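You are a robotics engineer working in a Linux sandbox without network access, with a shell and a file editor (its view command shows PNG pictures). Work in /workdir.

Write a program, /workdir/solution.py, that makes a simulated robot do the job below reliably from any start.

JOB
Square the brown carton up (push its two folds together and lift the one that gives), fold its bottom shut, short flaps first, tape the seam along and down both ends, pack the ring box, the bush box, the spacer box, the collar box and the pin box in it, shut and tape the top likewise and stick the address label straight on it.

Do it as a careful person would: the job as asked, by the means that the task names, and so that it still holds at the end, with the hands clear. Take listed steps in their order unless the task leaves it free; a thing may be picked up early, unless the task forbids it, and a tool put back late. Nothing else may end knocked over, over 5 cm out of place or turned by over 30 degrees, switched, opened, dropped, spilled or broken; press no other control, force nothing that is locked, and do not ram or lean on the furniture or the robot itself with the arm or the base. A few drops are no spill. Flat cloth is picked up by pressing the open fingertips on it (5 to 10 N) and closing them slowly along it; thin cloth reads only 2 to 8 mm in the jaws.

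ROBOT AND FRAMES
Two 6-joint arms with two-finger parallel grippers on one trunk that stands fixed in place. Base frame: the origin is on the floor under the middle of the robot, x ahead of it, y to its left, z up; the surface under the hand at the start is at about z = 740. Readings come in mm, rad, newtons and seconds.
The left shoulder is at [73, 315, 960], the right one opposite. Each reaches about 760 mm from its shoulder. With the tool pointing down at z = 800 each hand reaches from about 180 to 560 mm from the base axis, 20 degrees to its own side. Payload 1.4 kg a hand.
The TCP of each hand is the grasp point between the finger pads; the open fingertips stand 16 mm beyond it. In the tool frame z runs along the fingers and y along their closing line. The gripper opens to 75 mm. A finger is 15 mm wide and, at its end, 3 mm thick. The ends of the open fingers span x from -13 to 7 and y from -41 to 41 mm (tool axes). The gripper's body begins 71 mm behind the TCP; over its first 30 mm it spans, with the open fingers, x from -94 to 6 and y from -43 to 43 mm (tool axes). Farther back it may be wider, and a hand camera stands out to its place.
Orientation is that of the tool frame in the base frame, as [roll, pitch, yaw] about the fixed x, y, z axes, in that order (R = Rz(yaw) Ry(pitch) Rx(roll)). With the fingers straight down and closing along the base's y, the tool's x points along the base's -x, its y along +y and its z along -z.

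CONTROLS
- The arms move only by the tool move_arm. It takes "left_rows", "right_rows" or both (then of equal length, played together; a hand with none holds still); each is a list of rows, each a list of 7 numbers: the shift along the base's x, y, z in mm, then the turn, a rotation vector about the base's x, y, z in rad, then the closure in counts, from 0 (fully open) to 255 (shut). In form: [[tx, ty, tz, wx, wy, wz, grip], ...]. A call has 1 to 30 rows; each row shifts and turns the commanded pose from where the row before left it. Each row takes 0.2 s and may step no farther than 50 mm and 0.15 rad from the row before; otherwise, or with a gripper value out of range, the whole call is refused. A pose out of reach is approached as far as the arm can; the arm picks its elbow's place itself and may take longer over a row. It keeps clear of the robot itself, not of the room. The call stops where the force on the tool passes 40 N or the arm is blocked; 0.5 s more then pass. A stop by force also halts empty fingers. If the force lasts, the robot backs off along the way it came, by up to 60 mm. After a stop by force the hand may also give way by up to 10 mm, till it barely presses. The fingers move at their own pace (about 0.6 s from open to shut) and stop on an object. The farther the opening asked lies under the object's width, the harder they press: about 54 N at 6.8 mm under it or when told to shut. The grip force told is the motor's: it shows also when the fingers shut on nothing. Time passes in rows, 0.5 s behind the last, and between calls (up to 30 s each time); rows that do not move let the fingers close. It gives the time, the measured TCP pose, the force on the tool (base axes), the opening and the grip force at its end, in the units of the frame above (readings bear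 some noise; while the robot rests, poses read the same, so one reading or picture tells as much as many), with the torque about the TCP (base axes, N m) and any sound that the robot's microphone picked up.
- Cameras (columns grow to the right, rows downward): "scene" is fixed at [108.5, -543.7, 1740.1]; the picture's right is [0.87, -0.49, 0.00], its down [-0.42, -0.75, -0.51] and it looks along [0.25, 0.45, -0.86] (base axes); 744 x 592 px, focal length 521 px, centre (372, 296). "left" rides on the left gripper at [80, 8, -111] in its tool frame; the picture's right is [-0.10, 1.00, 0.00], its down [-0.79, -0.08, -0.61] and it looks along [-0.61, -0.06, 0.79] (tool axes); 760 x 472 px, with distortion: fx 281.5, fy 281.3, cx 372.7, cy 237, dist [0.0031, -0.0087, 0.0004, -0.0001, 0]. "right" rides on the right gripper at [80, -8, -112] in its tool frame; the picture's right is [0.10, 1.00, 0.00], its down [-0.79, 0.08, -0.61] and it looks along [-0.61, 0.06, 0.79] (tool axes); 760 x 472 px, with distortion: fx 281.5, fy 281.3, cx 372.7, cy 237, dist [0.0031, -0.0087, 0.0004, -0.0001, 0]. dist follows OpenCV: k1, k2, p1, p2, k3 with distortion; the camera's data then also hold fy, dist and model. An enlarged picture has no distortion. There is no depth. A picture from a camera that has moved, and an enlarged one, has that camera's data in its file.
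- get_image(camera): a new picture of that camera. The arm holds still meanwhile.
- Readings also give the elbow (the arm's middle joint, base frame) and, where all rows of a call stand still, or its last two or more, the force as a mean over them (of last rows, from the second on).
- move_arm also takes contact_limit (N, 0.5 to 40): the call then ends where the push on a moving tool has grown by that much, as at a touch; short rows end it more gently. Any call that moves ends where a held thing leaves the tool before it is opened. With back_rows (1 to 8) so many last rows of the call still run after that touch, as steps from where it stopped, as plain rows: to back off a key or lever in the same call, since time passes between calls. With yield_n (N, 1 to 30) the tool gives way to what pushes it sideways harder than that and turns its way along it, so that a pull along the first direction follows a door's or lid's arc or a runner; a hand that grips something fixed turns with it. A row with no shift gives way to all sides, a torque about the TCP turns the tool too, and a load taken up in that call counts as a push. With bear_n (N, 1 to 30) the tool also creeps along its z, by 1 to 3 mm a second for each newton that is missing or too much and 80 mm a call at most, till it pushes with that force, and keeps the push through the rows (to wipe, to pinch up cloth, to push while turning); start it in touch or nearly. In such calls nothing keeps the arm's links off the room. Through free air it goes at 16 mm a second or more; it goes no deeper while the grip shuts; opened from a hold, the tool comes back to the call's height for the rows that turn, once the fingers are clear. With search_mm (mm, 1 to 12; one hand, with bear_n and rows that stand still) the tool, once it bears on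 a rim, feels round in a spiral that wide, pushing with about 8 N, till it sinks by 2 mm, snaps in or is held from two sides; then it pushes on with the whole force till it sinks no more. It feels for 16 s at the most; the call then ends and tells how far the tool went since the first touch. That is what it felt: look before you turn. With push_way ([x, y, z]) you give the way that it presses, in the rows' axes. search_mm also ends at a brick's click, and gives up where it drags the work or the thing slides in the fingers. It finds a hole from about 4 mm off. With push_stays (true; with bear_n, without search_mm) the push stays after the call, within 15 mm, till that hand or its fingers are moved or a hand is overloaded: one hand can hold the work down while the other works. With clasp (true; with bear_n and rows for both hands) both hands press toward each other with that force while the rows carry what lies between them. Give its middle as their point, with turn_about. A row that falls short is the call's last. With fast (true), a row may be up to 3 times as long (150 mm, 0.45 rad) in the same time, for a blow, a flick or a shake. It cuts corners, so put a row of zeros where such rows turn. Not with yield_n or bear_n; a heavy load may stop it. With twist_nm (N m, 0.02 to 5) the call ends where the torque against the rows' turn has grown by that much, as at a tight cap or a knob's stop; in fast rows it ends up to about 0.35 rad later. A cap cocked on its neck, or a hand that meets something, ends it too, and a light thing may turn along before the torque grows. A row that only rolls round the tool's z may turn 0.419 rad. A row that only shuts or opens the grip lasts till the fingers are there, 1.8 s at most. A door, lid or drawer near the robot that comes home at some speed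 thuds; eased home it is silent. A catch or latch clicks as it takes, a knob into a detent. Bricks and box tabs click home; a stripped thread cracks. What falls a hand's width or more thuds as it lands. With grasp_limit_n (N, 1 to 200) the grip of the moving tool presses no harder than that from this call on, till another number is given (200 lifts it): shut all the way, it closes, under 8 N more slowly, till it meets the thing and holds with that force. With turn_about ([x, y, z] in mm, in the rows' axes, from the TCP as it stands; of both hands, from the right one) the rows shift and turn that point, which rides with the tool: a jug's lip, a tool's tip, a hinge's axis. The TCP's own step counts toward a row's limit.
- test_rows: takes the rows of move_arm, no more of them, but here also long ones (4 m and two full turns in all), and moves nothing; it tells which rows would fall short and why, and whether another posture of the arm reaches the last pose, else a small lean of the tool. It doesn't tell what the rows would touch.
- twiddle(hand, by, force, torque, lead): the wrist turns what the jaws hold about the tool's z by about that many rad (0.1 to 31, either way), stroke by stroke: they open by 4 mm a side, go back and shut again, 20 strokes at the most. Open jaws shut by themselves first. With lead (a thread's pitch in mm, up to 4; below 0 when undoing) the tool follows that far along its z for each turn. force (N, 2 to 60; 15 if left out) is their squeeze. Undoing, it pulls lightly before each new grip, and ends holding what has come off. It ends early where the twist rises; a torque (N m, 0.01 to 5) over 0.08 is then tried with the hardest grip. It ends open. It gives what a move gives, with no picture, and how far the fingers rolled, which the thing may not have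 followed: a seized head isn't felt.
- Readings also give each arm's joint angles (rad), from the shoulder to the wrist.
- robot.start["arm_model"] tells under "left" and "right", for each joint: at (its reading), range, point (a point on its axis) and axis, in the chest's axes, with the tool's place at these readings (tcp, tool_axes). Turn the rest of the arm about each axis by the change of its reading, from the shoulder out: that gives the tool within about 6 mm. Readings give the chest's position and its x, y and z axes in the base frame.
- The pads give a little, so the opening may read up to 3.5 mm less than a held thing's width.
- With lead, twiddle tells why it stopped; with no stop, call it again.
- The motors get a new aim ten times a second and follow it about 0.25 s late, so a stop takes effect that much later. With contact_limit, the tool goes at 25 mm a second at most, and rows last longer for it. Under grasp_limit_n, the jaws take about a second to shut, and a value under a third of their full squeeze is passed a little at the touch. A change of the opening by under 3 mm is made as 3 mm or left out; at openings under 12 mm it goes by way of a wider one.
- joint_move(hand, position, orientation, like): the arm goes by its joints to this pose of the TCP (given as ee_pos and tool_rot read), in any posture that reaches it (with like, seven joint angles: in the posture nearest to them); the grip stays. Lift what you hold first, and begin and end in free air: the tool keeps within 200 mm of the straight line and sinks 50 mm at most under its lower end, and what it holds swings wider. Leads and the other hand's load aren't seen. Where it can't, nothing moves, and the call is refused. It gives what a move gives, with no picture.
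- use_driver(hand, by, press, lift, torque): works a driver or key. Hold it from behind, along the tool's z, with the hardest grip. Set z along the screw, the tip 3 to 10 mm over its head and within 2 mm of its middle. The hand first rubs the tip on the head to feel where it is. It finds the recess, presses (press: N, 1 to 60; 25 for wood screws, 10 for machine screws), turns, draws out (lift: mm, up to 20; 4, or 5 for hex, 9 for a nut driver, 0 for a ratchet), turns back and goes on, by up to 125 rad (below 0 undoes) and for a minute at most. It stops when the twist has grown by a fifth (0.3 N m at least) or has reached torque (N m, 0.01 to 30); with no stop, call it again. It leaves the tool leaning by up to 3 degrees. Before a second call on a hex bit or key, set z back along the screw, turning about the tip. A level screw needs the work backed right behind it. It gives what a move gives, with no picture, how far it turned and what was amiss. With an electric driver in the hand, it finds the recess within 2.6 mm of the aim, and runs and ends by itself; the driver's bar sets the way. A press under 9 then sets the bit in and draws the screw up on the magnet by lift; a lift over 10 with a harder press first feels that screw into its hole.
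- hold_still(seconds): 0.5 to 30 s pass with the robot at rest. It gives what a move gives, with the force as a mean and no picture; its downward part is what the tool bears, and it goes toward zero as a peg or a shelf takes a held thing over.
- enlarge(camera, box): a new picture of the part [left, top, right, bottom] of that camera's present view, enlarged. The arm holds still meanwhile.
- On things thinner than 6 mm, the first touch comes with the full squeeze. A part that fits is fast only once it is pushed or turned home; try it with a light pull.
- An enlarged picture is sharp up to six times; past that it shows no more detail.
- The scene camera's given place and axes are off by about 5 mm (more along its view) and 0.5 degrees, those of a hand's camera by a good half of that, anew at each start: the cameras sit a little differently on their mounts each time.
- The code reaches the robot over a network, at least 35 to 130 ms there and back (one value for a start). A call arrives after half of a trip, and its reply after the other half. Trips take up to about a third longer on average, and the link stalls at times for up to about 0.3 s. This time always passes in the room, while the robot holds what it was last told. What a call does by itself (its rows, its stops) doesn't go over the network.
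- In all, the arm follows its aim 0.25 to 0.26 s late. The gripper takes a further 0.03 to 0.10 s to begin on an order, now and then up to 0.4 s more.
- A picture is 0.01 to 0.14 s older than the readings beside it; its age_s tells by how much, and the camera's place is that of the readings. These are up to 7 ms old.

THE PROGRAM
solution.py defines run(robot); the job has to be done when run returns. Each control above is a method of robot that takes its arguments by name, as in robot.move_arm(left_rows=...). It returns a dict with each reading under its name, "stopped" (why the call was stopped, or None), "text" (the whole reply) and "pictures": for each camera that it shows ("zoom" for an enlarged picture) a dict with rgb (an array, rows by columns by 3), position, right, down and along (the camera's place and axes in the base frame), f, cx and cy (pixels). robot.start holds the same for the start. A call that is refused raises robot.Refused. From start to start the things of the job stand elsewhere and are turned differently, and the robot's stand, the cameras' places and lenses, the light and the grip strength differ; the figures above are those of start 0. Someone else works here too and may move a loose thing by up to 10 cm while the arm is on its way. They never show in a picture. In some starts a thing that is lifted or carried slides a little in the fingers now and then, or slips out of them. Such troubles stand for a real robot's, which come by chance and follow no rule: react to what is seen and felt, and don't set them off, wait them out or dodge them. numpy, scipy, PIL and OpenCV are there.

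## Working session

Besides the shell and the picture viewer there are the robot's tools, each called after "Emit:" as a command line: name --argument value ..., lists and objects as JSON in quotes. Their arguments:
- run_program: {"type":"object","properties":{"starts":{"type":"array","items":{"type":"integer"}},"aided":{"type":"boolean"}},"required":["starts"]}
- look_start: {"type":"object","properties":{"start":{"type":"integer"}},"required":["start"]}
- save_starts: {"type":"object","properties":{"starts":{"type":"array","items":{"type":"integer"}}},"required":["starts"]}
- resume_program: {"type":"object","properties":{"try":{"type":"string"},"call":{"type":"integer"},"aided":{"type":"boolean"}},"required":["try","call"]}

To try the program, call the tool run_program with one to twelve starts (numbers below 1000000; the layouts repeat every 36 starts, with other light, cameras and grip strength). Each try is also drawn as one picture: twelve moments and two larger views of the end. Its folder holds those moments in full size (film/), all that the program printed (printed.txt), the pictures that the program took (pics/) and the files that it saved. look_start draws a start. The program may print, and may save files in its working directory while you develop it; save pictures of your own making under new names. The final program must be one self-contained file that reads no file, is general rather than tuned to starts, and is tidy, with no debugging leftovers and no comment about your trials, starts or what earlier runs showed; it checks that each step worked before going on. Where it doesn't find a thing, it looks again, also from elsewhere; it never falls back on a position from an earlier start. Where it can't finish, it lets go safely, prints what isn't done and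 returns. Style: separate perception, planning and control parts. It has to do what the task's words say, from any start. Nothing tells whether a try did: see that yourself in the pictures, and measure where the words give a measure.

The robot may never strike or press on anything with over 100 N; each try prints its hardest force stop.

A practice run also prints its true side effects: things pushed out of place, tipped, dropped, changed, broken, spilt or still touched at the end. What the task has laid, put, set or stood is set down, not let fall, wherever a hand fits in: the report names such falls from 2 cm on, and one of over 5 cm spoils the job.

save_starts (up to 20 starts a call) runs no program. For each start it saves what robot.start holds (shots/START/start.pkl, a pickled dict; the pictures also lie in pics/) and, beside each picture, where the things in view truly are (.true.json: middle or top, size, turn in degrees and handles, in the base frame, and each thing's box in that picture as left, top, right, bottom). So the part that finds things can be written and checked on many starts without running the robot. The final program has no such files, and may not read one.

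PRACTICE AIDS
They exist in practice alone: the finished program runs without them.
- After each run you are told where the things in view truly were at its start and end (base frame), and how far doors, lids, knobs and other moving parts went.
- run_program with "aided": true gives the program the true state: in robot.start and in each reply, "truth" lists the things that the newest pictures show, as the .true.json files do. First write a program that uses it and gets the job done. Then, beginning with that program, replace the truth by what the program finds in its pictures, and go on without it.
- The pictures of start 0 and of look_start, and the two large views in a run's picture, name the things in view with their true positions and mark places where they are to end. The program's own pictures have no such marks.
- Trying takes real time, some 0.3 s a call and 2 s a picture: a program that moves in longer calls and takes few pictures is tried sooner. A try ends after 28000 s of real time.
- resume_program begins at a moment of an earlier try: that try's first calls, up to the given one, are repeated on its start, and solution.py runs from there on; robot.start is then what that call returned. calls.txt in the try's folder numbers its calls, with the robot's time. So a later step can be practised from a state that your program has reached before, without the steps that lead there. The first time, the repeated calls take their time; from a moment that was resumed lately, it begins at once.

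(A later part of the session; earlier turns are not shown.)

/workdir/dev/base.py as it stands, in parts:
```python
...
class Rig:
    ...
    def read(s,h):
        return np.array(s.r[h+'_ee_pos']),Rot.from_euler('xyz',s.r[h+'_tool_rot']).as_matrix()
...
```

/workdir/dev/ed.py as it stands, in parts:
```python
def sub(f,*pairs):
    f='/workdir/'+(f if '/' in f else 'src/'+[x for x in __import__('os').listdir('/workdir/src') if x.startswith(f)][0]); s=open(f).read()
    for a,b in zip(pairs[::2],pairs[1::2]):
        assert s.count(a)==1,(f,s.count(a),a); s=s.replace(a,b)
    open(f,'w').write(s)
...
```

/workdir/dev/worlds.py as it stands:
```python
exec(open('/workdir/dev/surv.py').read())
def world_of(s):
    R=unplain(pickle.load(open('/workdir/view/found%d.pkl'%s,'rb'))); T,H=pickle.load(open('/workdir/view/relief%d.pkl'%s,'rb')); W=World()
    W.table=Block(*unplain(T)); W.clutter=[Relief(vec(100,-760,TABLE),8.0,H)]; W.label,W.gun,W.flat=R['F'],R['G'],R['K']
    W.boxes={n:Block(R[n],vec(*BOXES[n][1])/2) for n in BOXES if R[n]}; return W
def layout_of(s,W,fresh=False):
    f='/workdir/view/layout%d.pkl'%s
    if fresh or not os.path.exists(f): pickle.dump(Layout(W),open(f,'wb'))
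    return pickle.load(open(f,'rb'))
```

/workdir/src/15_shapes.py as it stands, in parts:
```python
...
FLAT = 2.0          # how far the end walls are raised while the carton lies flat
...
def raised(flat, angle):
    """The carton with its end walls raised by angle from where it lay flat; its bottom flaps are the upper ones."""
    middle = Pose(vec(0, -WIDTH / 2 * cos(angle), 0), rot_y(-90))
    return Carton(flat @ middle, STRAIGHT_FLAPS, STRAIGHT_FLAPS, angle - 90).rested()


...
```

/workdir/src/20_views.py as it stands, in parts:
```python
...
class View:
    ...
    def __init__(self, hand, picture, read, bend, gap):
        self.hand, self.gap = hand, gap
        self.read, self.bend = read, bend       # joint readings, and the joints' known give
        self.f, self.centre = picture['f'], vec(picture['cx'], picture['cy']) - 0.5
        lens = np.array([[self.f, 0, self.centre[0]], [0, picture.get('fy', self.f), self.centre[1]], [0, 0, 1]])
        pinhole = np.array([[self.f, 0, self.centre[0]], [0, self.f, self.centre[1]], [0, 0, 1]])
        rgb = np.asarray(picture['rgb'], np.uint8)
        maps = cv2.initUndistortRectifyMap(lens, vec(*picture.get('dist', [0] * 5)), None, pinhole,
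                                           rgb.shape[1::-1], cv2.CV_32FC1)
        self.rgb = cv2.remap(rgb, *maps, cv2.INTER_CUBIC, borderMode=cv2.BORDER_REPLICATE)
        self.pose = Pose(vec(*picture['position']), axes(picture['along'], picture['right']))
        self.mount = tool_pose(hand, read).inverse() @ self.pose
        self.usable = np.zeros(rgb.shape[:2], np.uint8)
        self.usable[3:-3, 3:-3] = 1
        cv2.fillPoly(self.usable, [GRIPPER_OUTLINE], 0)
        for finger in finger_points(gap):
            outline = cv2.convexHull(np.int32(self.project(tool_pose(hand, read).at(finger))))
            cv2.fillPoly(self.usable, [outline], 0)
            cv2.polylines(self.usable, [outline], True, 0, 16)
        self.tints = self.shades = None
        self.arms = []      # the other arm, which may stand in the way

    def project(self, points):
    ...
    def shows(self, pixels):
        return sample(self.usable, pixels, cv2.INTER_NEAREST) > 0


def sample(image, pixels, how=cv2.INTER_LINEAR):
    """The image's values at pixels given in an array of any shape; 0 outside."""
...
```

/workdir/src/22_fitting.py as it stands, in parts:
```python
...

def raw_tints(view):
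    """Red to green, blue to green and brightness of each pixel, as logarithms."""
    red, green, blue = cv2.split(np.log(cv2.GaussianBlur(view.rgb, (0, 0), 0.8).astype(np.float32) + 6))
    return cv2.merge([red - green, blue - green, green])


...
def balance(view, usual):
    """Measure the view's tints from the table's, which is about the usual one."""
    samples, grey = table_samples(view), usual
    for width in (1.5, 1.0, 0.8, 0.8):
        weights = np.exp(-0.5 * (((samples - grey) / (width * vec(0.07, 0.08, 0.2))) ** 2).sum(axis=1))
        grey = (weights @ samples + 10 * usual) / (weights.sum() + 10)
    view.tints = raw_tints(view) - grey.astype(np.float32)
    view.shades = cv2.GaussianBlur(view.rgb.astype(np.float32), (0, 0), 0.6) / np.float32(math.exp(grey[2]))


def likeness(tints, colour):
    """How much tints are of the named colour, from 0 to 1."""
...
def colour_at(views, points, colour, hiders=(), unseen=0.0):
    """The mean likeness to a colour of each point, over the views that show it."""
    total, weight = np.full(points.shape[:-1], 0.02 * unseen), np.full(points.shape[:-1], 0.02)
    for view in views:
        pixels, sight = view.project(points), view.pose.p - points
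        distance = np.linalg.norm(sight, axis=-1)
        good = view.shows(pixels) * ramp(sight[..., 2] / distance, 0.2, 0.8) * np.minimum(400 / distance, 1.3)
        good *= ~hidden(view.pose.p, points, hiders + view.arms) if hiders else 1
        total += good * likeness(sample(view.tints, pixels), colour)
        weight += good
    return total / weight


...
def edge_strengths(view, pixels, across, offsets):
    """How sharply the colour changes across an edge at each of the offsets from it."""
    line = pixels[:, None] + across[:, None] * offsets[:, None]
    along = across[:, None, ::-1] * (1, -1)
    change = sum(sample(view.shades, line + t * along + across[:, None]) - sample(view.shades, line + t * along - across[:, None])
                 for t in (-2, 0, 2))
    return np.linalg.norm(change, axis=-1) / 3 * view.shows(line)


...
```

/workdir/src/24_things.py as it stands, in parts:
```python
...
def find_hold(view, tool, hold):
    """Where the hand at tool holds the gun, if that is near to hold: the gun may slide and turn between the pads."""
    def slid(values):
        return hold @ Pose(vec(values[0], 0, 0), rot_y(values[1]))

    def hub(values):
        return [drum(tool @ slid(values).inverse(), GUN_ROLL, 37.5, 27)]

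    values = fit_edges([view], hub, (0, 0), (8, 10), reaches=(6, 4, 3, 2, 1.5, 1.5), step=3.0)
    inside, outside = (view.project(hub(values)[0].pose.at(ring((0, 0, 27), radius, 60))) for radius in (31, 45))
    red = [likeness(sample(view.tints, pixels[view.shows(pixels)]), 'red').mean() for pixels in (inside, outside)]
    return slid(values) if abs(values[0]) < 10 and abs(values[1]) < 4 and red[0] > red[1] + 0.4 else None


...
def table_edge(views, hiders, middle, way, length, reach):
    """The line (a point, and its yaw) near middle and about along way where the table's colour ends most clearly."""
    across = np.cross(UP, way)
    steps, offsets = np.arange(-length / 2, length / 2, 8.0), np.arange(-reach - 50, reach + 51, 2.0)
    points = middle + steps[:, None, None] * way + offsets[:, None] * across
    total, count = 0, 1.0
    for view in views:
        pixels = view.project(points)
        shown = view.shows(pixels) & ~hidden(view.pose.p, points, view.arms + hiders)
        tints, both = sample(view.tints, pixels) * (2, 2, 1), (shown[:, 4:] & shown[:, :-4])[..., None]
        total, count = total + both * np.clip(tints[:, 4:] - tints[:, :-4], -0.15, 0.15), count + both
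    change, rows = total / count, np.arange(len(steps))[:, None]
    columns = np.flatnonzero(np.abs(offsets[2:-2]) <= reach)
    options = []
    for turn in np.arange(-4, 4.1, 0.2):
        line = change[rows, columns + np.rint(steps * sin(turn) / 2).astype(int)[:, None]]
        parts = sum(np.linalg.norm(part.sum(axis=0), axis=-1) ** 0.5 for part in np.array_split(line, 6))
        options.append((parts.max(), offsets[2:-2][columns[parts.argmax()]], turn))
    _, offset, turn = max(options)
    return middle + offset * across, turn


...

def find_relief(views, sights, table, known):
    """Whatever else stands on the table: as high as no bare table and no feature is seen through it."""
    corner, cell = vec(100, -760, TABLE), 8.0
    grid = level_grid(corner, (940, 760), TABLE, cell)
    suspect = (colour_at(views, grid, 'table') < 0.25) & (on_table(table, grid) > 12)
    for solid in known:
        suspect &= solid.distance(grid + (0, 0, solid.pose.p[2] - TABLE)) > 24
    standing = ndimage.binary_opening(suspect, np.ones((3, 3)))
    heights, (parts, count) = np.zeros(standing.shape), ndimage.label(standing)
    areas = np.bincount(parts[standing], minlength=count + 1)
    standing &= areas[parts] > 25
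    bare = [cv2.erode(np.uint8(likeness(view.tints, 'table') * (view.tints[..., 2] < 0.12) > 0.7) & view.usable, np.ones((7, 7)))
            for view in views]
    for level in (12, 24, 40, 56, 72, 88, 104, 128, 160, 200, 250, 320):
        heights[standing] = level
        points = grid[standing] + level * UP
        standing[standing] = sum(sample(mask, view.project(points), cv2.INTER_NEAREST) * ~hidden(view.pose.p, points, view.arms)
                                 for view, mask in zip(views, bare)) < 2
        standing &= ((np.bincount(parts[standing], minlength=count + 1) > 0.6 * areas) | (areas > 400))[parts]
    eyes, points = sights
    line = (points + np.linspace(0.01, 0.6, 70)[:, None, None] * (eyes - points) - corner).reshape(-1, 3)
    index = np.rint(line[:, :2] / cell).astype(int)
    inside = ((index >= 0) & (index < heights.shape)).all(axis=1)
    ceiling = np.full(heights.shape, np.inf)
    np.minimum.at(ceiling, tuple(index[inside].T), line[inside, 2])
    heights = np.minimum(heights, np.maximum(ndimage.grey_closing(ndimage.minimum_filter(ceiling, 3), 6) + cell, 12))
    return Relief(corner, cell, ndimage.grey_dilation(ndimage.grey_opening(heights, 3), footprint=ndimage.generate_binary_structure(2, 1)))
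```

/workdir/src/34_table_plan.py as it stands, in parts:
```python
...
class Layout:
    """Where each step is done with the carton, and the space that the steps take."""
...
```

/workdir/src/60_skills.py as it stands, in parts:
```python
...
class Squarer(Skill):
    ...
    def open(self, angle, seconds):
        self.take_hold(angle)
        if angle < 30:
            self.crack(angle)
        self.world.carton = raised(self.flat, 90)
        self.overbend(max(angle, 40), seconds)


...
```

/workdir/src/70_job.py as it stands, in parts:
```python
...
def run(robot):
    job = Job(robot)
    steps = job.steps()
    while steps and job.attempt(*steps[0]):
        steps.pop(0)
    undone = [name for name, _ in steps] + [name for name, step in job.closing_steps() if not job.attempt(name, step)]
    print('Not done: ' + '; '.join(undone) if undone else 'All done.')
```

```bash
cd /workdir && cat src/32_carton_plan.py; cat dev/ed.py; ls runs/091_start19 runs/091_start27; cat runs/091_start19/printed.txt | tail -5; tail -3 runs/091_start19/calls.txt
```

```text
# =============================================================================
# Planning: how the hands work the carton
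# =============================================================================

# ----------------------------------------------------------------------------- squaring it up

def drag_pose(hand, flat, height):
    """A fingertip over the flat carton."""
    return flat @ placed((0, 70 if hand == 'left' else -200, height), rot_y(-12) @ DOWN, TIP)


def drag_path(flat, goal, solids):
    """Frames through which the flat carton slides to its goal with most room from the solids."""
    def path_by(detour):
        via = flat.toward(goal, 0.5)
        via = Pose(via.p + (*detour[:2], 0), flat.toward(goal, detour[2]).R)
        return [a.toward(b, share) for a, b in ((flat, via), (via, goal)) for share in (0.25, 0.5, 0.75, 1)]

    def room(detour):
        return clearance(points_of([flat_solids(frame)[0] for frame in path_by(detour)], 20.0), solids)

    detours = product((0, -25, 25), (0, -25, -50), (0.5, 0.1, 0.9))
    return path_by(best_of([(math.hypot(x, y) / 20 + abs(share - 0.5), (x, y, share)) for x, y, share in detours], room, 20)[0])


def stop_pose(flat, y, z=-1.0):
    """The left fingertips on the table, as a stop for the left fold."""
    return flat @ placed((0, y, z), rot_x(-48) @ DOWN, (0, 3, 16))


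def straddle_pose(flat, angle, gap, y=0.0, z=-1.0):
    """The right fingers astride the right fold, when the end walls are raised by angle."""
    lean = np.interp(angle, (8, 25, 80, 135), (25, 40, 38, 22))
    fold = vec(0, -LENGTH / 2 - WIDTH * cos(angle), 2 * CARD + WIDTH * sin(angle))
    return flat @ placed(fold + (0, y + gap * cos(lean), z), rot_x(lean) @ DOWN, (0, gap / 2, 16))


def squaring_sweep(flat):
    return sweep(flat_solids(flat) + raised(flat, 135).solids(),
                 left=[stop_pose(flat, 106), stop_pose(flat, 160), stop_pose(flat, 210, 10)],
                 right=[straddle_pose(flat, angle, 20) for angle in (2, 30, 90, 135)])


# ----------------------------------------------------------------------------- moving it

CLASP_GAP, SQUEEZE = 64.0, 11.0


def clasp_pose(hand, spot, pitch, slant):
    """Both fingertips on an end wall, as near to spot as they fit, in the carton's frame.

    The fingers slant toward the way that pitch names; with a slant above 0 their flat side faces the wall."""
    side, along = SIDE[hand], vec(cos(pitch), 0, -sin(pitch))
    fingers = cos(slant) * vec(0, -side, 0) + sin(slant) * along
    bounds = vec(WIDTH - 18, 0, DEPTH - 16) / 2 - np.abs(along[::-1]) * (CLASP_GAP + 2) / 2
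    point = np.clip(spot, -bounds, bounds) + vec(0, side * (LENGTH / 2 + 3), 0)
    return placed(point, axes(fingers, -along), (5 if slant > 0 else -8, 0, 16))


def clasp_spot(path):
    """Where to press on the end walls: for a turn, well above the middle as it will stand, so that its weight helps."""
    up = path[-1].R[2]
    return up * (15 if path[0].R[2] @ up > 0.7 else 42)


def off_wall(hand, clasp, distance):
    return clasp.shifted(0, SIDE[hand] * distance, 0)


def clasp_line(hand, clasp, path):
    away = off_wall(hand, clasp, 28)
    return [path[0] @ away, path[-1] @ away] + [frame @ clasp for frame in path]


def best_clasp(hand, carton, path, solids):
    """The clasp that has most room all along the carton's path, and that room."""
    own, on_tool, spot = carton.at(ORIGIN).solids(), hand_points(CLASP_GAP), clasp_spot(path)
    options = []
    for pitch, slant in product(range(-180, 180, 10), (-25, -15, 20, 30, 40, 48, 58, 68)):
        clasp = clasp_pose(hand, spot, pitch, slant)
        line = clasp_line(hand, clasp, path)
        if margin(hand, line[:2]) > -5:
            options.append((abs(slant - 25) / 10 + norm((clasp.at(TIP) - spot)[::2]) / 2 - min(margin(hand, line), 20), clasp))

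    def room(clasp):
        postures = [solve_arm(hand, pose) for pose in clasp_line(hand, clasp, path)]
        sent = [strained(hand, frame @ clasp, -SIDE[hand] * SQUEEZE * frame.R[:, 1], TIP) for frame in (path[0], path[-1])]
        return min([clearance(clasp.at(PALM), own), 10 + 3 * np.min([sent - LIMITS[:, 0], LIMITS[:, 1] - sent])]
                   + [min(3 * spare, room_at(hand, q, on_tool, solids)) for q, spare in postures])

    return best_of(options, lambda clasp: 2 * room(clasp), 40) if options else (None, -math.inf)


def slide_path(carton, place):
    return [carton.pose.toward(carton.moved(place).pose, share) for share in np.linspace(0, 1, 5)]


def tumble_path(carton, place):
    """A quarter turn forward about the carton's length, high enough to clear the table should it lag behind the hands."""
    path = [carton.moved(carton.place + (place - carton.place) * angle / 90, angle).pose for angle in np.linspace(0, 90, 10)]
    heights = np.maximum.accumulate([frame.p[2] for frame in path]) + 16
    return path[:1] + [frame.shifted(0, 0, z - frame.p[2]) for frame, z in zip(path, heights)] + [path[-1].shifted(0, 0, 16), path[-1]]


def carry_sweep(carton, path, solids):
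    out = sweep([solid for frame in path[::2] + path[-1:] for solid in carton.at(frame).solids()])
    for hand in SIDE:
        clasp, _ = best_clasp(hand, carton, path, solids)
        if clasp is None:
            return out._replace(spare=-200)
        out |= sweep(on_tool=hand_points(CLASP_GAP), **{hand: clasp_line(hand, clasp, path)})
    return out


# ----------------------------------------------------------------------------- its flaps

def short_pose(hand, rim, angle, out=0.0, aside=0.0):
    """The shut fingertips on the outside of the short flap at the hand's own end."""
    side, lean = SIDE[hand], np.interp(angle, (-75, 0, 110, 170), (68, 55, 42, 10))
    radius, off = np.interp(angle, (-90, 0, 90, 120, 160), (70, 62, 54, 54, 62)), 4.5 + out
    point = (aside * ramp(angle, 0, 60), side * (LENGTH / 2 - radius * sin(angle) + off * cos(angle)), radius * cos(angle) + off * sin(angle))
    turn = rot_z(side * np.interp(angle, (-75, 0), (18, 0))) @ rot_y(-np.interp(angle, (-75, 0, 100), (0, 18, 0)))
    R = turn @ axes((0, -side * sin(lean), -cos(lean)), (0, side, 0))
    return rim @ placed(point, R, (np.interp(angle, (0, 90, 150), (-6, 3, 6)), 0, 16))


def short_entry(hand, rim, angle):
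    """From where the hand comes up to that flap."""
    return short_pose(hand, rim, angle, 12).shifted(rim.R @ vec(0, SIDE[hand] * np.interp(angle, (-60, 0, 60), (32, 16, 25)), 0))


def short_exit(hand, rim):
    """The way by which it lets that flap spring back and comes off."""
    way = [short_pose(hand, rim, angle) for angle in np.linspace(175, 75, 7)]
    return way + [way[-1].shifted(rim.R @ vec(0, 80 * SIDE[hand], 50))]


def spread_pose(hand, rim, angle, inside=0.0, radius=None):
    """The shut fingertips on the inside of that flap, which leans outward by angle."""
    side, lean, off = SIDE[hand], np.interp(angle, (0, 130), (22, 38)), 3 + inside
    radius = radius or np.interp(angle, (0, 40), (72, 64))
    point = (0, side * (LENGTH / 2 + radius * sin(angle) - off * cos(angle)), radius * cos(angle) + off * sin(angle))
    return rim @ placed(point, axes((0, -side * sin(lean), -cos(lean)), (0, side, 0)), (3, 0, 16))


def backing_pose(hand, rim, out):
    """The shut fingertips at the hinge of the hand's long flap, to back the carton."""
    side = SIDE[hand]
    turn, z = (rot_y(4), -7) if hand == 'left' else (rot_z(-35) @ rot_y(-35), CARD + 8)
    return rim @ placed((side * (WIDTH / 2 + out), 0, z), axes(turn @ vec(0, -side * sin(50), -cos(50)), (0, side, 0)), (3, 0, 16))


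LONG_FLAP = {'left': 'far', 'right': 'near'}


def long_pose(hand, rim, angle, out=0.0):
    """The shut fingertips on the outside of the hand's long flap."""
    side, radius = SIDE[hand], np.interp(angle, (20, 70), (70, 62))
    off = out + (np.interp(angle, (0, 40), (13, 2)) if hand == 'left' else 3)
    lean = np.interp(angle, (0, 40), (12, 0)) if hand == 'left' else np.interp(angle, (0, 90), (25, 0))
    point = (side * (WIDTH / 2 - radius * sin(angle) + off * cos(angle)), side * 16, CARD + radius * cos(angle) + off * sin(angle))
    return rim @ placed(point, axes(rot_y(-lean) @ vec(0, -side * sin(50), -cos(50)), (0, side, 0)), (3, 0, 16))


def long_exit(hand, rim):
    return [long_pose(hand, rim, angle) for angle in np.linspace(90, 30, 5)] + [long_pose(hand, rim, 30, 20)]


def folding_sweep(carton, first=0.0):
    rim = carton.rim
    return sweep(**{hand: [backing_pose(hand, rim, 24)] for hand in SIDE}) | sweep(carton.solids(), **{hand: [short_entry(hand, rim, first), long_pose(hand, rim, 0, 24)]
                                     + [short_pose(hand, rim, angle) for angle in (0, 60, 120, 175)]
                                     + [long_pose(hand, rim, angle) for angle in (40, 95)] for hand in SIDE})


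def spreading_sweep(carton):
    rim = carton.rim
    return sweep(carton.bent(left=-130, right=-130).solids(),
                 **{hand: [spread_pose(hand, rim, 0, 35, 115)] + [spread_pose(hand, rim, angle) for angle in (0, 70, 130)]
                    for hand in SIDE})


# ----------------------------------------------------------------------------- tape and label

TAPE_GRASP = Pose(vec(45, 0, 0), rot_z(180) @ DOWN)       # the right hand in the gun's frame, to tape ...
CARRY_GRASP = Pose(vec(10, 0, 0), DOWN)                   # ... and to lay the gun somewhere else
TAB = 57.0                                                # how far down the end walls the roller runs ...
WALL = LENGTH / 2 + 2.7 + ROLLER_RADIUS                   # ... and its u there
START_LEAN, END_LEAN, ROOF_AT = -15.0, 62.0, 25.0
ROLLER_PUSH, EMPTY_PROP, FULL_PROP = 6.5, 13.0, 8.0       # newtons; the empty carton has to be held down harder
ROLLER_WAY = ((-200, -25, -20), (-WALL, -TAB, START_LEAN), (-WALL, 18, START_LEAN), (0, 12, 0), (113, 12, 30),
              (142, 17, 50), (146, -14, END_LEAN), (WALL, -TAB, END_LEAN), (190, -10, 58), (200, 60, 45))


def gun_over(seam, u, z, lean):
    """The gun with its roller at (u, z) in the seam's frame and its handle leaning toward +u."""
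    x, y = vec(-sin(lean), 0, -cos(lean)), vec(-cos(lean), 0, sin(lean))
    return seam @ placed((u, 0, z), np.column_stack([x, y, np.cross(x, y)]), ROLLER)


def roof_pose(seam, u, z):
    """The open left hand astride the seam."""
    return seam @ placed((ROOF_AT + u, 0, z), axes((-sin(48), 0, -cos(48)), (1, 0, 0)), (3, 0, 16))


def taping_body(seam, u, z, lean):
    return Body('right', solve_arm('right', gun_over(seam, u, z, lean) @ TAPE_GRASP)[0], 20, gun_solids(TAPE_GRASP.inverse()))


def second_end_postures(seam):
    """The postures that the right arm is sent to while the gun runs down the left end."""
    return [strained('right', gun_over(seam, *place) @ TAPE_GRASP, -push * seam.R[:, 0], TAPE_GRASP.local(ROLLER))
            for place, push in zip((ROLLER_WAY[6], ROLLER_WAY[6], ROLLER_WAY[7], ROLLER_WAY[7]), (0, ROLLER_PUSH, ROLLER_PUSH, 0))]


def best_prop(seam, force):
    """Where the left fingertips can hold the carton down while the gun runs down the left end, and the room there.

    The robot keeps the arms apart as they are sent, so the strained postures count too."""
    on_tool = hand_points(10)
    solids = [solid for place in ROLLER_WAY[6:8] for solid in body_solids(taping_body(seam, *place))]
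    sent = [solid for q in second_end_postures(seam) for solid in arm_solids('right', q, 20)]
    options = [(lean / 6 + abs(w) * force / 60, placed(seam.at(u, w, 0), rot_z(yaw) @ rot_y(-lean) @ DOWN @ rot_z(spin), TIP))
               for u, w, (yaw, spin), lean in product((20, 70), (-60, -30, 0), ((-95, -45), (-85, 45), (-60, 45), (-20, -45)), (35, 45))]

    def room(pose):
        least = min(2.5 * margin('left', [pose, pose.shifted(0, 0, 25)]), clearance(arm_points('left', solve_arm('left', pose)[0], on_tool), solids))
        return min(least, clearance(arm_points('left', strained('left', pose, -force * UP, TIP), on_tool), sent) - 10) if least > 0 else least

    return best_of(options, room, 28)


def taping_sweep(carton, prop):
    seam = carton.seam
    out = (sweep(carton.solids(), hand_points(72), left=[roof_pose(seam, 0, z) for z in (0, 90)])
           | sweep(on_tool=body_points(taping_body(seam, *ROLLER_WAY[0])), right=[gun_over(seam, *place) @ TAPE_GRASP for place in ROLLER_WAY]))
    return out._replace(spare=min(out.spare, best_prop(seam, prop)[1])) if out.spare > 0 else out


def label_frame(carton):
    """Where the label goes: on the near flap, beside the tape."""
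    return carton.seam @ Pose(vec(0, 42, 0), rot_z(180))


Pinch = namedtuple('Pinch', 'pitch skew')
PINCH_AT = -44.0
PEEL_WAY = ((-62, 8), (-90, 30), (-108, 70), (-108, 110))


def pinch_pose(label, x, z, pinch):
    """The left fingertips, one above the other, at the label's free end."""
    return label @ placed((x, 0, z), rot_y(pinch.pitch) @ rot_z(pinch.skew) @ axes((1, 0, 0), (0, 1, 0)), TIP)


def peeling_line(label, pinch):
    around = pinch_pose(label, PINCH_AT, -1, pinch)
    return [pinch_pose(label, PINCH_AT - 38, 2, pinch), around] + [pinch_pose(label, x, z, pinch) for x, z in PEEL_WAY]


def best_pinch(label, solids):
    """How the left hand can best take the label from its feeder."""
    on_tool = hand_points(26)
    options = [(skew / 10 + (pitch - 20) / 3, Pinch(pitch, skew)) for skew, pitch in product((0, 15, 28, 38, 45), (20, 26, 32, 38))]

    def room(pinch):
        postures = [solve_arm('left', pose) for pose in peeling_line(label, pinch)]
        return min(min(2.5 * spare, room_at('left', q, on_tool, solids)) for q, spare in postures)

    return best_of(options, room, 22)[0]


def dab_pose(label, x, z):
    """The right fingertips over the label."""
    return label @ placed((x, 0, z), rot_z(-22) @ axes((-sin(35), 0, -cos(35)), (1, 0, 0)), TIP)


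def labelling_sweep(carton):
    label = label_frame(carton)
    return sweep(left=[pinch_pose(label, x, z, Pinch(28, 20)) for x, z in ((PINCH_AT, 70), (PINCH_AT, 8), (-100, 25))],
                 right=[dab_pose(label, x, z) for x, z in ((70, 50), (42, 0), (-38, 0))])
def sub(f,*pairs):
    f='/workdir/'+(f if '/' in f else 'src/'+[x for x in __import__('os').listdir('/workdir/src') if x.startswith(f)][0]); s=open(f).read()
    for a,b in zip(pairs[::2],pairs[1::2]):
        assert s.count(a)==1,(f,s.count(a),a); s=s.replace(a,b)
    open(f,'w').write(s)
def cut(f,a,b,new):
    "replace from the start of a up to the start of b (None: the end)"
    f='/workdir/'+(f if '/' in f else 'src/'+[x for x in __import__('os').listdir('/workdir/src') if x.startswith(f)][0]); s=open(f).read()
    assert s.count(a)==1,(f,s.count(a),a); i=s.index(a); j=len(s) if b is None else s.index(b,i+1); open(f,'w').write(s[:i]+new+s[j:])
runs/091_start19:
calls.txt
film
film.png
pics
printed.txt
solution.py
trace.txt

runs/091_start27:
calls.txt
film
film.png
pics
printed.txt
solution.py
trace.txt
60 78.0 s move_arm
61 78.1 s get_image
62 78.2 s get_image
```

```bash
cd /workdir && cat dev/surv.py | head -40; ls view/*.pkl | tr '\n' ' '; cat dev/mp.py; sed -n 95,205p src/10_geom.py
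```

```text
exec(open('/workdir/dev/lib.py').read())
import json,time
from PIL import Image
def loadpic(f):
    p=json.load(open(f[:-4]+'.json')); p['rgb']=np.array(Image.open(f).convert('RGB')); return p
def survey(run):
    log,calls=pickle.load(open(run+'/log.pkl','rb')); st=unplain(pickle.loads(log[max(log)]))
    fs=sorted(f for f in glob.glob(run+'/pics/*.png') if '/000_' not in f); V=[]
    for (h,read,lead),f in zip(st['mem']['views'],fs):
        assert h in f
        v=View(h,loadpic(f),read,-BACKLASH*np.clip(lead/0.3,-1,1)-weight_torques(h,read)*JOINT_FLEX,75); v.lead=lead; v.file=f; V.append(v)
    return V
TRUTH=pickle.load(open('/workdir/dev/truth.pkl','rb'))

def calibrated(s,runs='06[0-9]'):
    run=sorted(glob.glob('/workdir/runs/%s_start%d'%(runs,s)))[-1]; V=survey(run); f=run+'/cal.pkl'
    if not os.path.exists(f):
        faults,pts=calibrate(V); pickle.dump((faults,pts,[tuple(v.pose) for v in V]),open(f,'wb'))
    faults,pts,P=pickle.load(open(f,'rb'))
    for v,p in zip(V,P): v.pose=Pose(*p)
    return V,faults,pts

GUN={0:(451,-323,-11),3:(422,-331,-9),4:(491,-278,1),6:(484,-373,-3),7:(503,-326,15),8:(375,-278,1),12:(499,-273,5),13:(399,-273,5),16:(421,-307,-8),17:(499,-323,5),19:(522,-284,12)}
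for _s,_t in TRUTH['red tape gun'].items(): GUN[_s]=(*_t['centre'][:2],_t['yaw'])
HAVE=sorted({int(f.split('start')[1].split('/')[0]) for f in glob.glob('/workdir/runs/06*/pics/05*_left.png')})

def ready(s):
    V,faults,pts=calibrated(s)
    for h in SIDE:
        W=[v for v in V if v.hand==h]; u=table_tint(W)
        for v in W: balance(v,u)
    for i,v in enumerate(V): o=V[i^1]; v.arms=arm_solids(o.hand,o.read+faults[o.hand][:6],75)
    return V,faults,pts
def tpose(n,s,dyaw=0): t=TRUTH[n][s]; return flat_pose(*t['centre'][:2],t['yaw']+dyaw,t['centre'][2]),vec(*t['size'])
view/found0.pkl view/found1.pkl view/found10.pkl view/found11.pkl view/found12.pkl view/found13.pkl view/found14.pkl view/found16.pkl view/found17.pkl view/found18.pkl view/found19.pkl view/found2.pkl view/found21.pkl view/found22.pkl view/found23.pkl view/found3.pkl view/found4.pkl view/found5.pkl view/found6.pkl view/found7.pkl view/found8.pkl view/found9.pkl view/layout0.pkl view/layout1.pkl view/layout13.pkl view/layout16.pkl view/layout23.pkl view/layout4.pkl view/layout8.pkl view/layout9.pkl view/relief0.pkl view/relief1.pkl view/relief10.pkl view/relief11.pkl view/relief12.pkl view/relief13.pkl view/relief14.pkl view/relief16.pkl view/relief17.pkl view/relief18.pkl view/relief19.pkl view/relief2.pkl view/relief21.pkl view/relief22.pkl view/relief23.pkl view/relief3.pkl view/relief4.pkl view/relief5.pkl view/relief6.pkl view/relief7.pkl view/relief8.pkl view/relief9.pkl exec(open('/workdir/dev/lib.py').read())
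# mp.py RUN:call ... : maps of the table
def tmap(j,k=0.62):
    W=j.world; im=np.full((int(620*k),int(1440*k),3),255,np.uint8)
    px=lambda p:np.int32(np.c_[(720-p[...,1].ravel())*k,(760-p[...,0].ravel())*k])
    g=level_grid((140,-720),(760,720),TABLE+8,4.0).reshape(-1,3)
    for p in px(g[on_table(W.table,g)>0]): cv2.circle(im,tuple(map(int,p)),2,(225,225,225),-1)
    for z,col in((TABLE+8,(150,150,150)),(TABLE+60,(90,90,90))):
        g[:,2]=z; d=np.min([s.distance(g) for s in W.fixtures()],0)
        for p in px(g[d<0]): cv2.circle(im,tuple(map(int,p)),2,col,-1)
    for p in px(j.layout.busy): cv2.circle(im,tuple(map(int,p)),1,(255,160,60),-1)
    for s in (gun_solids(W.gun) if W.gun else []):
        for p in px(s.points(6.0)): cv2.circle(im,tuple(map(int,p)),1,(160,0,160),-1)
    for n,b in W.boxes.items():
        c=px(b.pose.at(b.half*np.array([(1,1,1),(1,-1,1),(-1,-1,1),(-1,1,1)]))); cv2.polylines(im,[c],True,{'r':(0,0,255),'b':(200,180,0),'s':(0,160,0),'c':(0,0,0),'p':(255,0,0)}[n[0]],2)
    return im
if __name__=='__main__':
    ims=[]
    for a in sys.argv[1:]:
        n,c=a.split(':'); r=Run(n); ims.append(tmap(r.job(int(c)))); cv2.putText(ims[-1],a,(4,14),0,0.5,(0,0,0),1)
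    sheet(ims,2 if len(ims)>2 else 1,scale=0.8 if len(ims)>2 else 1)
    def at(self, *point):
        """Local point(s) in the outer frame."""
        local = np.asarray(point if len(point) == 3 else point[0], float)
        return self.p + local @ self.R.T

    def local(self, point):
        return (np.asarray(point, float) - self.p) @ self.R

    def inverse(self):
        return Pose(-self.R.T @ self.p, self.R.T)

    def shifted(self, *shift):
        return Pose(self.p + np.asarray(shift if len(shift) == 3 else shift[0], float), self.R)

    def backed(self, distance):
        return Pose(self.p - distance * self.R[:, 2], self.R)

    def toward(self, other, share):
        turn = to_rotvec(other.R @ self.R.T)
        return Pose(self.p + share * (other.p - self.p), from_rotvec(share * turn) @ self.R)

    def gap(self, other):
        """Distance (mm) and angle (degrees) to another frame."""
        return norm(other.p - self.p), deg(norm(to_rotvec(other.R @ self.R.T)))

    @property
    def yaw(self):
        return deg(math.atan2(self.R[1, 0], self.R[0, 0]))


def flat_pose(x, y, yaw, z=TABLE):
    return Pose(vec(x, y, z), rot_z(yaw))


def placed(point, R, tool_point):
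    """The tool pose with axes R that has its own tool_point at point."""
    return Pose(np.asarray(point, float) - R @ np.asarray(tool_point, float), R)


LIMITS = np.degrees([[-2.58, 3.02], [-1.536, 2.059], [0.035, 3.054],
                     [-1.536, 1.536], [0.035, 3.107], [-2.059, 2.059]])
JOINT_STIFFNESS = vec(80, 80, 80, 10, 10, 10)       # N m per rad
MOST_GIVE = 100.0                                   # mm that the tool may stay behind its command
UPPER_ARM, FOREARM, WRIST = 264.0, vec(245, 0, 60), 74.0
WRIST_TO_TCP = vec(44, 0, 166.3)
TOOL_AT_ZERO = np.array([[0, 0, 1.0], [0, 1, 0], [-1, 0, 0]])


def arm_links(hand, q):
    """Frames of the upper arm, forearm, wrist link, wrist and tool for joint angles in degrees."""
    s = SIDE[hand]
    R = rot_z(-s * q[0])
    upper = Pose(vec(60, 300 * s, 960) + 20 * R[:, 0], R @ rot_y(q[1]))
    fore = Pose(upper.at(0, 0, UPPER_ARM), upper.R @ rot_y(q[2] - 90))
    link = Pose(fore.at(FOREARM), fore.R @ rot_y(q[3]))
    wrist = Pose(link.at(WRIST, 0, 0), link.R @ rot_z(s * (q[4] - 90)))
    R = wrist.R @ rot_x(-s * q[5]) @ TOOL_AT_ZERO
    return upper, fore, link, wrist, Pose(wrist.p + R @ WRIST_TO_TCP, R)


def tool_pose(hand, q):
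    return arm_links(hand, q)[-1]


def solve_arm(hand, pose):
    """Joint angles for a tool pose and the margin to the nearest limit, below 0 if out of reach."""
    s = SIDE[hand]
    wrist = pose.p - pose.R @ WRIST_TO_TCP - vec(60, 300 * s, 960)
    swing = deg(math.atan2(wrist[1], wrist[0]))
    wrist = rot_z(-swing) @ wrist - vec(20, 0, 0)
    R = rot_z(-swing) @ pose.R
    sideways = deg(math.asin(min(1.0, max(-1.0, R[1, 2]))))
    pitch = deg(math.atan2(-R[2, 2], R[0, 2]))
    pitch += 360 if pitch < -115 else 0
    rest = (rot_y(pitch) @ rot_z(sideways)).T @ R @ TOOL_AT_ZERO.T
    roll = deg(math.atan2(rest[2, 1], rest[1, 1]))
    joint = wrist - WRIST * vec(cos(pitch), 0, -sin(pitch))
    span, fore = math.hypot(joint[0], joint[2]), norm(FOREARM)
    bend = deg(math.acos(min(1.0, max(-1.0, (span ** 2 - UPPER_ARM ** 2 - fore ** 2) / (2 * UPPER_ARM * fore)))))
    lift = deg(math.atan2(joint[0], joint[2]) - math.atan2(fore * sin(bend), UPPER_ARM + fore * cos(bend)))
    elbow = bend + deg(math.atan2(FOREARM[2], FOREARM[0]))
    q = vec(-s * swing, lift, elbow, pitch + 90 - lift - elbow, s * sideways + 90, -s * roll)
    return q, min((q - LIMITS[:, 0]).min(), (LIMITS[:, 1] - q).min(), (UPPER_ARM + fore - span) / 1.5)


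def jacobian(hand, q):
    """Tool motion (m, rad) for each radian of each joint."""
    s = SIDE[hand]
    upper, fore, link, wrist, tool = arm_links(hand, q)
    ways = [-s * UP, upper.R[:, 1], fore.R[:, 1], link.R[:, 1], s * link.R[:, 2], -s * wrist.R[:, 0]]
    points = [vec(60, 300 * s, 0), upper.p, fore.p, link.p, wrist.p, wrist.p]
    return np.array([np.r_[np.cross(w, tool.p - p) / 1000, w] for w, p in zip(ways, points)]).T



def wrench(pose, force, tool_point):
    """Force and torque about the TCP for a force that the tool exerts at one of its points."""
    return np.r_[force, np.cross(pose.R @ np.asarray(tool_point, float), force) / 1000]


def joint_torques(hand, q, asked):
    """What the joints have to exert for a wrench; less if the arm would give so far that it counts as blocked."""
    motion = jacobian(hand, q)
    torques = motion.T @ asked
    return torques / max(1.0, 1000 * norm(motion[:3] @ (torques / JOINT_STIFFNESS)) / MOST_GIVE)


def strained(hand, pose, force, tool_point):
    """The posture that the soft arm has to be sent to for the tool to exert that force at pose."""
    q = solve_arm(hand, pose)[0]
    return q + np.degrees(joint_torques(hand, q, wrench(pose, force, tool_point)) / JOINT_STIFFNESS)
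```

```bash
cd /workdir && cat > /tmp/e1.py <<'EOF'
exec(open('/workdir/dev/ed.py').read())
# compact pictures
sub('20',"""        self.tints = self.shades = None
        self.arms = []      # the other arm, which may stand in the way
""","""        self.tints = self.shades = None
        self.arms = []      # the other arm, which may stand in the way
""")
sub('22','''def raw_tints(view):''','''class Layer:
    """An image of real numbers from -8 to 8, stored compactly."""

    STEPS = 4096

    def __init__(self, values):
        self.stored = np.clip(np.rint(values * self.STEPS), -32768, 32767).astype(np.int16)

    def at(self, pixels):
        return sample(self.stored, pixels) / np.float32(self.STEPS)

    @property
    def whole(self):
        return self.stored / np.float32(self.STEPS)


def raw_tints(view):''',
"view.tints = raw_tints(view) - grey.astype(np.float32)","view.tints = Layer(raw_tints(view) - grey)",
"view.shades = cv2.GaussianBlur(view.rgb.astype(np.float32), (0, 0), 0.6) / np.float32(math.exp(grey[2]))","view.shades = Layer(cv2.GaussianBlur(view.rgb.astype(np.float32), (0, 0), 0.6) / math.exp(grey[2]))",
"sample(view.tints, pixels), colour)","view.tints.at(pixels), colour)",
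"sample(view.shades, line + t * along + across[:, None]) - sample(view.shades, line + t * along - across[:, None])\n                 for t","view.shades.at(line + t * along + across[:, None]) - view.shades.at(line + t * along - across[:, None])\n                 for t")
sub('24',"sample(view.tints, pixels[view.shows(pixels)])","view.tints.at(pixels[view.shows(pixels)])",
"sample(view.tints, pixels) * (2, 2, 1)","view.tints.at(pixels) * (2, 2, 1)",
"""    bare = [cv2.erode(np.uint8(likeness(view.tints, 'table') * (view.tints[..., 2] < 0.12) > 0.7) & view.usable, np.ones((7, 7)))
            for view in views]
""","""    bare = [bare_table(view) for view in views]
""",
'''def find_relief(''','''def bare_table(view):
    """The mask of the pixels that surely show bare table."""
    tints = view.tints.whole
    return cv2.erode(np.uint8(likeness(tints, 'table') * (tints[..., 2] < 0.12) > 0.7) & view.usable, np.ones((7, 7)))


def find_relief(''')
EOF
python3 /tmp/e1.py; grep -n "tints\b\|\.shades" src/26_carton.py src/55_eyes.py; cat src/26_carton.py
```

```text
src/26_carton.py:24:    card = (np.maximum(likeness(view.tints, 'card'), likeness(view.tints, 'tape')) - 0.5) * view.usable
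src/26_carton.py:121:def face_tints(views, points, facing):
src/26_carton.py:122:    """The tints of points on a face in the best view of it, NaN where they are hidden; None if no view shows it well."""
src/26_carton.py:129:            best = (squareness * shown.mean(), np.where(shown[..., None], sample(view.tints, pixels), np.nan))
src/26_carton.py:133:def tape_share(tints):
src/26_carton.py:135:    redder = tints[:, 1:-1, 0] - np.nanmedian(tints[:, [0, -1], 0])
src/55_eyes.py:156:        """The tints of points on a face; where the views do not show it, the hand looks at it."""
src/55_eyes.py:158:        while face_tints(views + more, points, facing) is None:
src/55_eyes.py:162:        return face_tints(views + more, points, facing)


# =============================================================================
# Perception: the opened carton
# =============================================================================

SHRINK = 4
FLAP_ANGLES = {**dict.fromkeys(ENDS, np.arange(-80, 125, 8)), **dict.fromkeys(SIDES, np.arange(-12, 96, 6))}


def outline(view, solids):
    """Where the solids are in a view made smaller by SHRINK."""
    mask = np.zeros((view.rgb.shape[0] // SHRINK, view.rgb.shape[1] // SHRINK), np.uint8)
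    for solid in solids:
        local = view.pose.local(solid.corners)
        if local[:, 2].max() > 20:
            pixels = (view.centre + 0.5 + view.f * local[:, :2] / np.maximum(local[:, 2:], 20)) / SHRINK - 0.5
            cv2.fillConvexPoly(mask, cv2.convexHull(np.int32(8 * pixels)), 1, shift=3)
    return mask


def card_map(view):
    """Above 0 where the view shows card or tape, below 0 where it shows something else."""
    card = (np.maximum(likeness(view.tints, 'card'), likeness(view.tints, 'tape')) - 0.5) * view.usable
    blocked = cv2.dilate(outline(view, view.arms), np.ones((3, 3)))
    return cv2.resize(card, blocked.shape[::-1], interpolation=cv2.INTER_AREA) * (1 - blocked)


def climb(worth, start, steps):
    """The values near start at which worth is highest."""
    values, best = start, worth(start)
    for scale in (1, 1, 0.5, 0.5, 0.25):
        for step in np.diag(scale * steps)[steps > 0]:
            for way in (step, -step):
                before = best
                while (trial := worth(values + way)) > best:
                    values, best = values + way, trial
                if best > before:
                    break
    return values


def aligned(view, solids, hiders):
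    """The view with its camera moved by the little that puts the solids on its edges."""
    def moved(values):
        turn = rot_x(values[3]) @ rot_y(values[4]) @ rot_z(values[5])
        return Pose(view.pose.p + values[:3] - turn @ view.pose.p, turn)

    def build(values):
        return [solid._replace(pose=moved(values) @ solid.pose) for solid in solids]

    out = copy(view)
    out.pose = moved(fit_edges([view], build, np.zeros(6), (2.5, 2.5, 2.5, 0.5, 0.5, 0.5), hiders, (5, 3, 2), 16.0)).inverse() @ view.pose
    return out


def find_carton(views, guesses, loose, hiders=()):
    """The carton that the views show, near one of the guesses, and how well it fits, from 0 to 1.

    Loose tells by how many degrees the shear and the upper flaps may be off; the others are about as guessed."""
    maps = [card_map(view) for view in views]

    def overlap(carton):
        solids = carton.solids()
        return sum(float((card * outline(view, solids)).sum()) for view, card in zip(views, maps))

    guess = max(guesses, key=overlap)
    start = np.r_[guess.place, guess.shear, [guess.upper[name] for name in FLAP_TURN], 0, 0, 0]
    leeway = np.r_[25, 25, 8, [loose.get(name, 1.5) for name in ('shear', *FLAP_TURN)], 1.5, 0.5, 0.5]

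    def build(values):
        carton = guess._replace(shear=max(values[3], FLAT - 90)).moved(values[:3]).bent(**dict(zip(FLAP_TURN, values[4:8])))
        return carton.at(Pose(carton.pose.p + values[8] * UP, rot_x(values[9]) @ rot_y(values[10]) @ carton.pose.R))

    def refined(views, values):
        return fit_edges(views, lambda values: build(values).solids(), values, leeway, hiders, (6, 4, 3, 2), 12.0)

    def scanned(views, values):
        """The same values with each loose flap at the angle that the views bear out best."""
        def evidence(trial):
            carton = build(trial)
            support, count = edge_support(views, carton.solids(), (), 16.0, 2.0)
            return (support - 0.55) * count + 0.05 * overlap(carton) - 0.05 * np.abs(trial - start)[4:8].sum()

        for name in SIDES + ENDS:
            index = 4 + list(FLAP_TURN).index(name)
            if name in loose:
                covered = name in ENDS and max(values[4], values[6]) > 28
                angles = [max(90, values[index])] if covered else np.r_[values[index], FLAP_ANGLES[name]]
                values = max((np.r_[values[:index], angle, values[index + 1:]] for angle in angles), key=evidence)
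        return values

    steps = np.r_[10, 10, 4, np.where(leeway[3:8] > 2, leeway[3:8] / 2, 0), 0, 0, 0]
    values = climb(lambda values: overlap(build(values)) - 3 * (((values - start) / leeway) ** 2).sum(), start, steps)
    for _ in range(3):
        values = refined(views, values)
        sharper = [aligned(view, build(values).solids(), hiders) for view in views]
        before, values = values, scanned(sharper, values)
        if np.abs(values - before).max() < 7:
            break
    carton = build(refined(sharper, values))
    inside = np.concatenate([card[outline(view, carton.solids()) > 0] for view, card in zip(views, maps)])
    brown = (inside > 0).sum() / (np.count_nonzero(inside) + 50)
    return carton, min(edge_support(sharper, carton.solids(), hiders, 12.0)[0] / 0.75, brown)


def shows_in(views, carton, name):
    """Whether the views show the colour of the named box within the carton."""
    inside = carton.rim.at(np.vstack([patch((-70, -105), (70, 105), 6) + z * UP for z in (-55, -25)]))
    return np.count_nonzero(colour_at(views, inside, BOXES[name][0], carton.solids()) > 0.4) > 12


def tape_places(carton):
    """The tape's way along the seam and down the ends: rows of points on it and on either side, the way they face and who can see them."""
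    seam, across = carton.seam, (-52, -8, 0, 8, 52)
    return [(seam.at(np.array([[(u, w, 0) for w in across] for u in range(-112, 113, 8)])), UP, 'left')] + [
        (seam.at(np.array([[(side * (LENGTH / 2 + 2.7), w, -z) for w in across] for z in range(12, 41, 4)])), side * seam.R[:, 0], hand)
        for hand, side in SIDE.items()]


def face_tints(views, points, facing):
    """The tints of points on a face in the best view of it, NaN where they are hidden; None if no view shows it well."""
    best = (0, None)
    for view in views:
        pixels = view.project(points)
        shown = view.shows(pixels) & ~hidden(view.pose.p, points, view.arms)
        squareness = unit(view.pose.p - points.reshape(-1, 3).mean(axis=0)) @ facing
        if shown.mean() > 0.7 and squareness > 0.35 and squareness * shown.mean() > best[0]:
            best = (squareness * shown.mean(), np.where(shown[..., None], sample(view.tints, pixels), np.nan))
    return best[1]


def tape_share(tints):
    """How much of a way shows tape, which is redder than the card on either side."""
    redder = tints[:, 1:-1, 0] - np.nanmedian(tints[:, [0, -1], 0])
    return (redder[np.isfinite(redder)] > 0.045).mean()
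```

```bash
cd /workdir && cat > /tmp/p.py <<'EOF'
exec(open('/workdir/dev/worlds.py').read())
import cProfile,pstats
W=world_of(2); W.carton=raised(W.flat,FLAT)
t=time.time(); cProfile.run('L=Layout(W)','/tmp/prof'); print(time.time()-t)
pstats.Stats('/tmp/prof').sort_stats('cumtime').print_stats(22)
EOF
python3 /tmp/p.py | cut -c1-150 | tail -32; sed -n 1,94p src/10_geom.py
```

```text
Thu Dec 24 12:32:17 2026    /tmp/prof

         22847035 function calls (22611337 primitive calls) in 23.672 seconds

   Ordered by: cumulative time
   List reduced from 289 to 22 due to restriction <22>

   ncalls  tottime  percall  cumtime  percall filename:lineno(function)
        1    0.000    0.000   23.796   23.796 {built-in method builtins.exec}
        1    0.000    0.000   23.796   23.796 <string>:1(<module>)
        1    0.000    0.000   23.796   23.796 /workdir/src/34_table_plan.py:183(__init__)
   204/21    0.014    0.000   22.747    1.083 /workdir/src/30_plan.py:107(best_of)
        6    0.000    0.000   21.532    3.589 /workdir/src/34_table_plan.py:197(choose)
        6    0.002    0.000   19.981    3.330 /workdir/src/34_table_plan.py:144(best_place)
      100    0.006    0.000   19.972    0.200 /workdir/src/34_table_plan.py:148(room)
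    12365    0.396    0.000   11.208    0.001 /workdir/src/15_shapes.py:89(clearance)
       54    0.001    0.000   10.956    0.203 /workdir/src/34_table_plan.py:195(<lambda>)
       54    0.010    0.000   10.771    0.199 /workdir/src/32_carton_plan.py:107(carry_sweep)
      108    0.085    0.001    9.972    0.092 /workdir/src/32_carton_plan.py:77(best_clasp)
       86    0.011    0.000    9.389    0.109 /workdir/src/32_carton_plan.py:235(taping_sweep)
       84    0.000    0.000    9.371    0.112 /workdir/src/34_table_plan.py:209(<lambda>)
       84    0.025    0.000    8.658    0.103 /workdir/src/32_carton_plan.py:218(best_prop)
     1408    0.017    0.000    8.204    0.006 /workdir/src/32_carton_plan.py:228(room)
    83835    1.056    0.000    6.136    0.000 /workdir/src/15_shapes.py:11(distance)
   540375    5.953    0.000    5.953    0.000 {method 'reduce' of 'numpy.ufunc' objects}
    87695    1.935    0.000    4.667    0.000 /workdir/src/10_geom.py:159(solve_arm)
418728/183213    0.098    0.000    4.259    0.000 {built-in method builtins.min}
    34127    0.022    0.000    4.235    0.000 /workdir/src/30_plan.py:25(margin)
   112632    0.057    0.000    4.185    0.000 /workdir/src/30_plan.py:26(<genexpr>)
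   113439    0.052    0.000    3.825    0.000 {method 'max' of 'numpy.ndarray' objects}


import math
from collections import namedtuple
from copy import copy
from functools import lru_cache
from itertools import combinations, product, takewhile

import cv2
import numpy as np
from scipy import ndimage, sparse
from scipy.optimize import least_squares
from scipy.spatial.transform import Rotation

# =============================================================================
# Geometry and arm kinematics (mm, base frame)
# =============================================================================

TABLE = 740.0
SIDE = {'left': 1.0, 'right': -1.0}
OTHER = {'left': 'right', 'right': 'left'}
rad, deg = math.radians, math.degrees


class Trouble(Exception):
    """A step could not be done or did not check out."""


class Stopped(Trouble):
    """The robot ended a move early."""


def vec(*values):
    return np.array(values, float)


def norm(v):
    return float(np.linalg.norm(v))


def unit(v):
    return np.asarray(v, float) / norm(v)


def sin(degrees):
    return math.sin(rad(degrees))


def cos(degrees):
    return math.cos(rad(degrees))


def wrap(angle, period=360.0):
    return (angle + period / 2) % period - period / 2


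def rot_x(degrees):
    c, s = cos(degrees), sin(degrees)
    return np.array([[1, 0, 0], [0, c, -s], [0, s, c]])


def rot_y(degrees):
    c, s = cos(degrees), sin(degrees)
    return np.array([[c, 0, s], [0, 1, 0], [-s, 0, c]])


def rot_z(degrees):
    c, s = cos(degrees), sin(degrees)
    return np.array([[c, -s, 0], [s, c, 0], [0, 0, 1]])


def to_rotvec(R):
    return Rotation.from_matrix(R).as_rotvec()


def from_rotvec(w):
    return Rotation.from_rotvec(w).as_matrix()


def axes(z, x):
    """The rotation whose z is the given way and whose x is nearest to the other."""
    z = unit(z)
    x = unit(np.asarray(x, float) - z * (np.asarray(x, float) @ z))
    return np.column_stack([x, np.cross(z, x), z])


DOWN = np.diag([-1.0, 1.0, -1.0])
UP = vec(0, 0, 1)


class Pose(namedtuple('Pose', 'p R')):
    """A rigid frame: origin p and axes R."""

    def __matmul__(self, other):
        return Pose(self.p + self.R @ other.p, self.R @ other.R)
```

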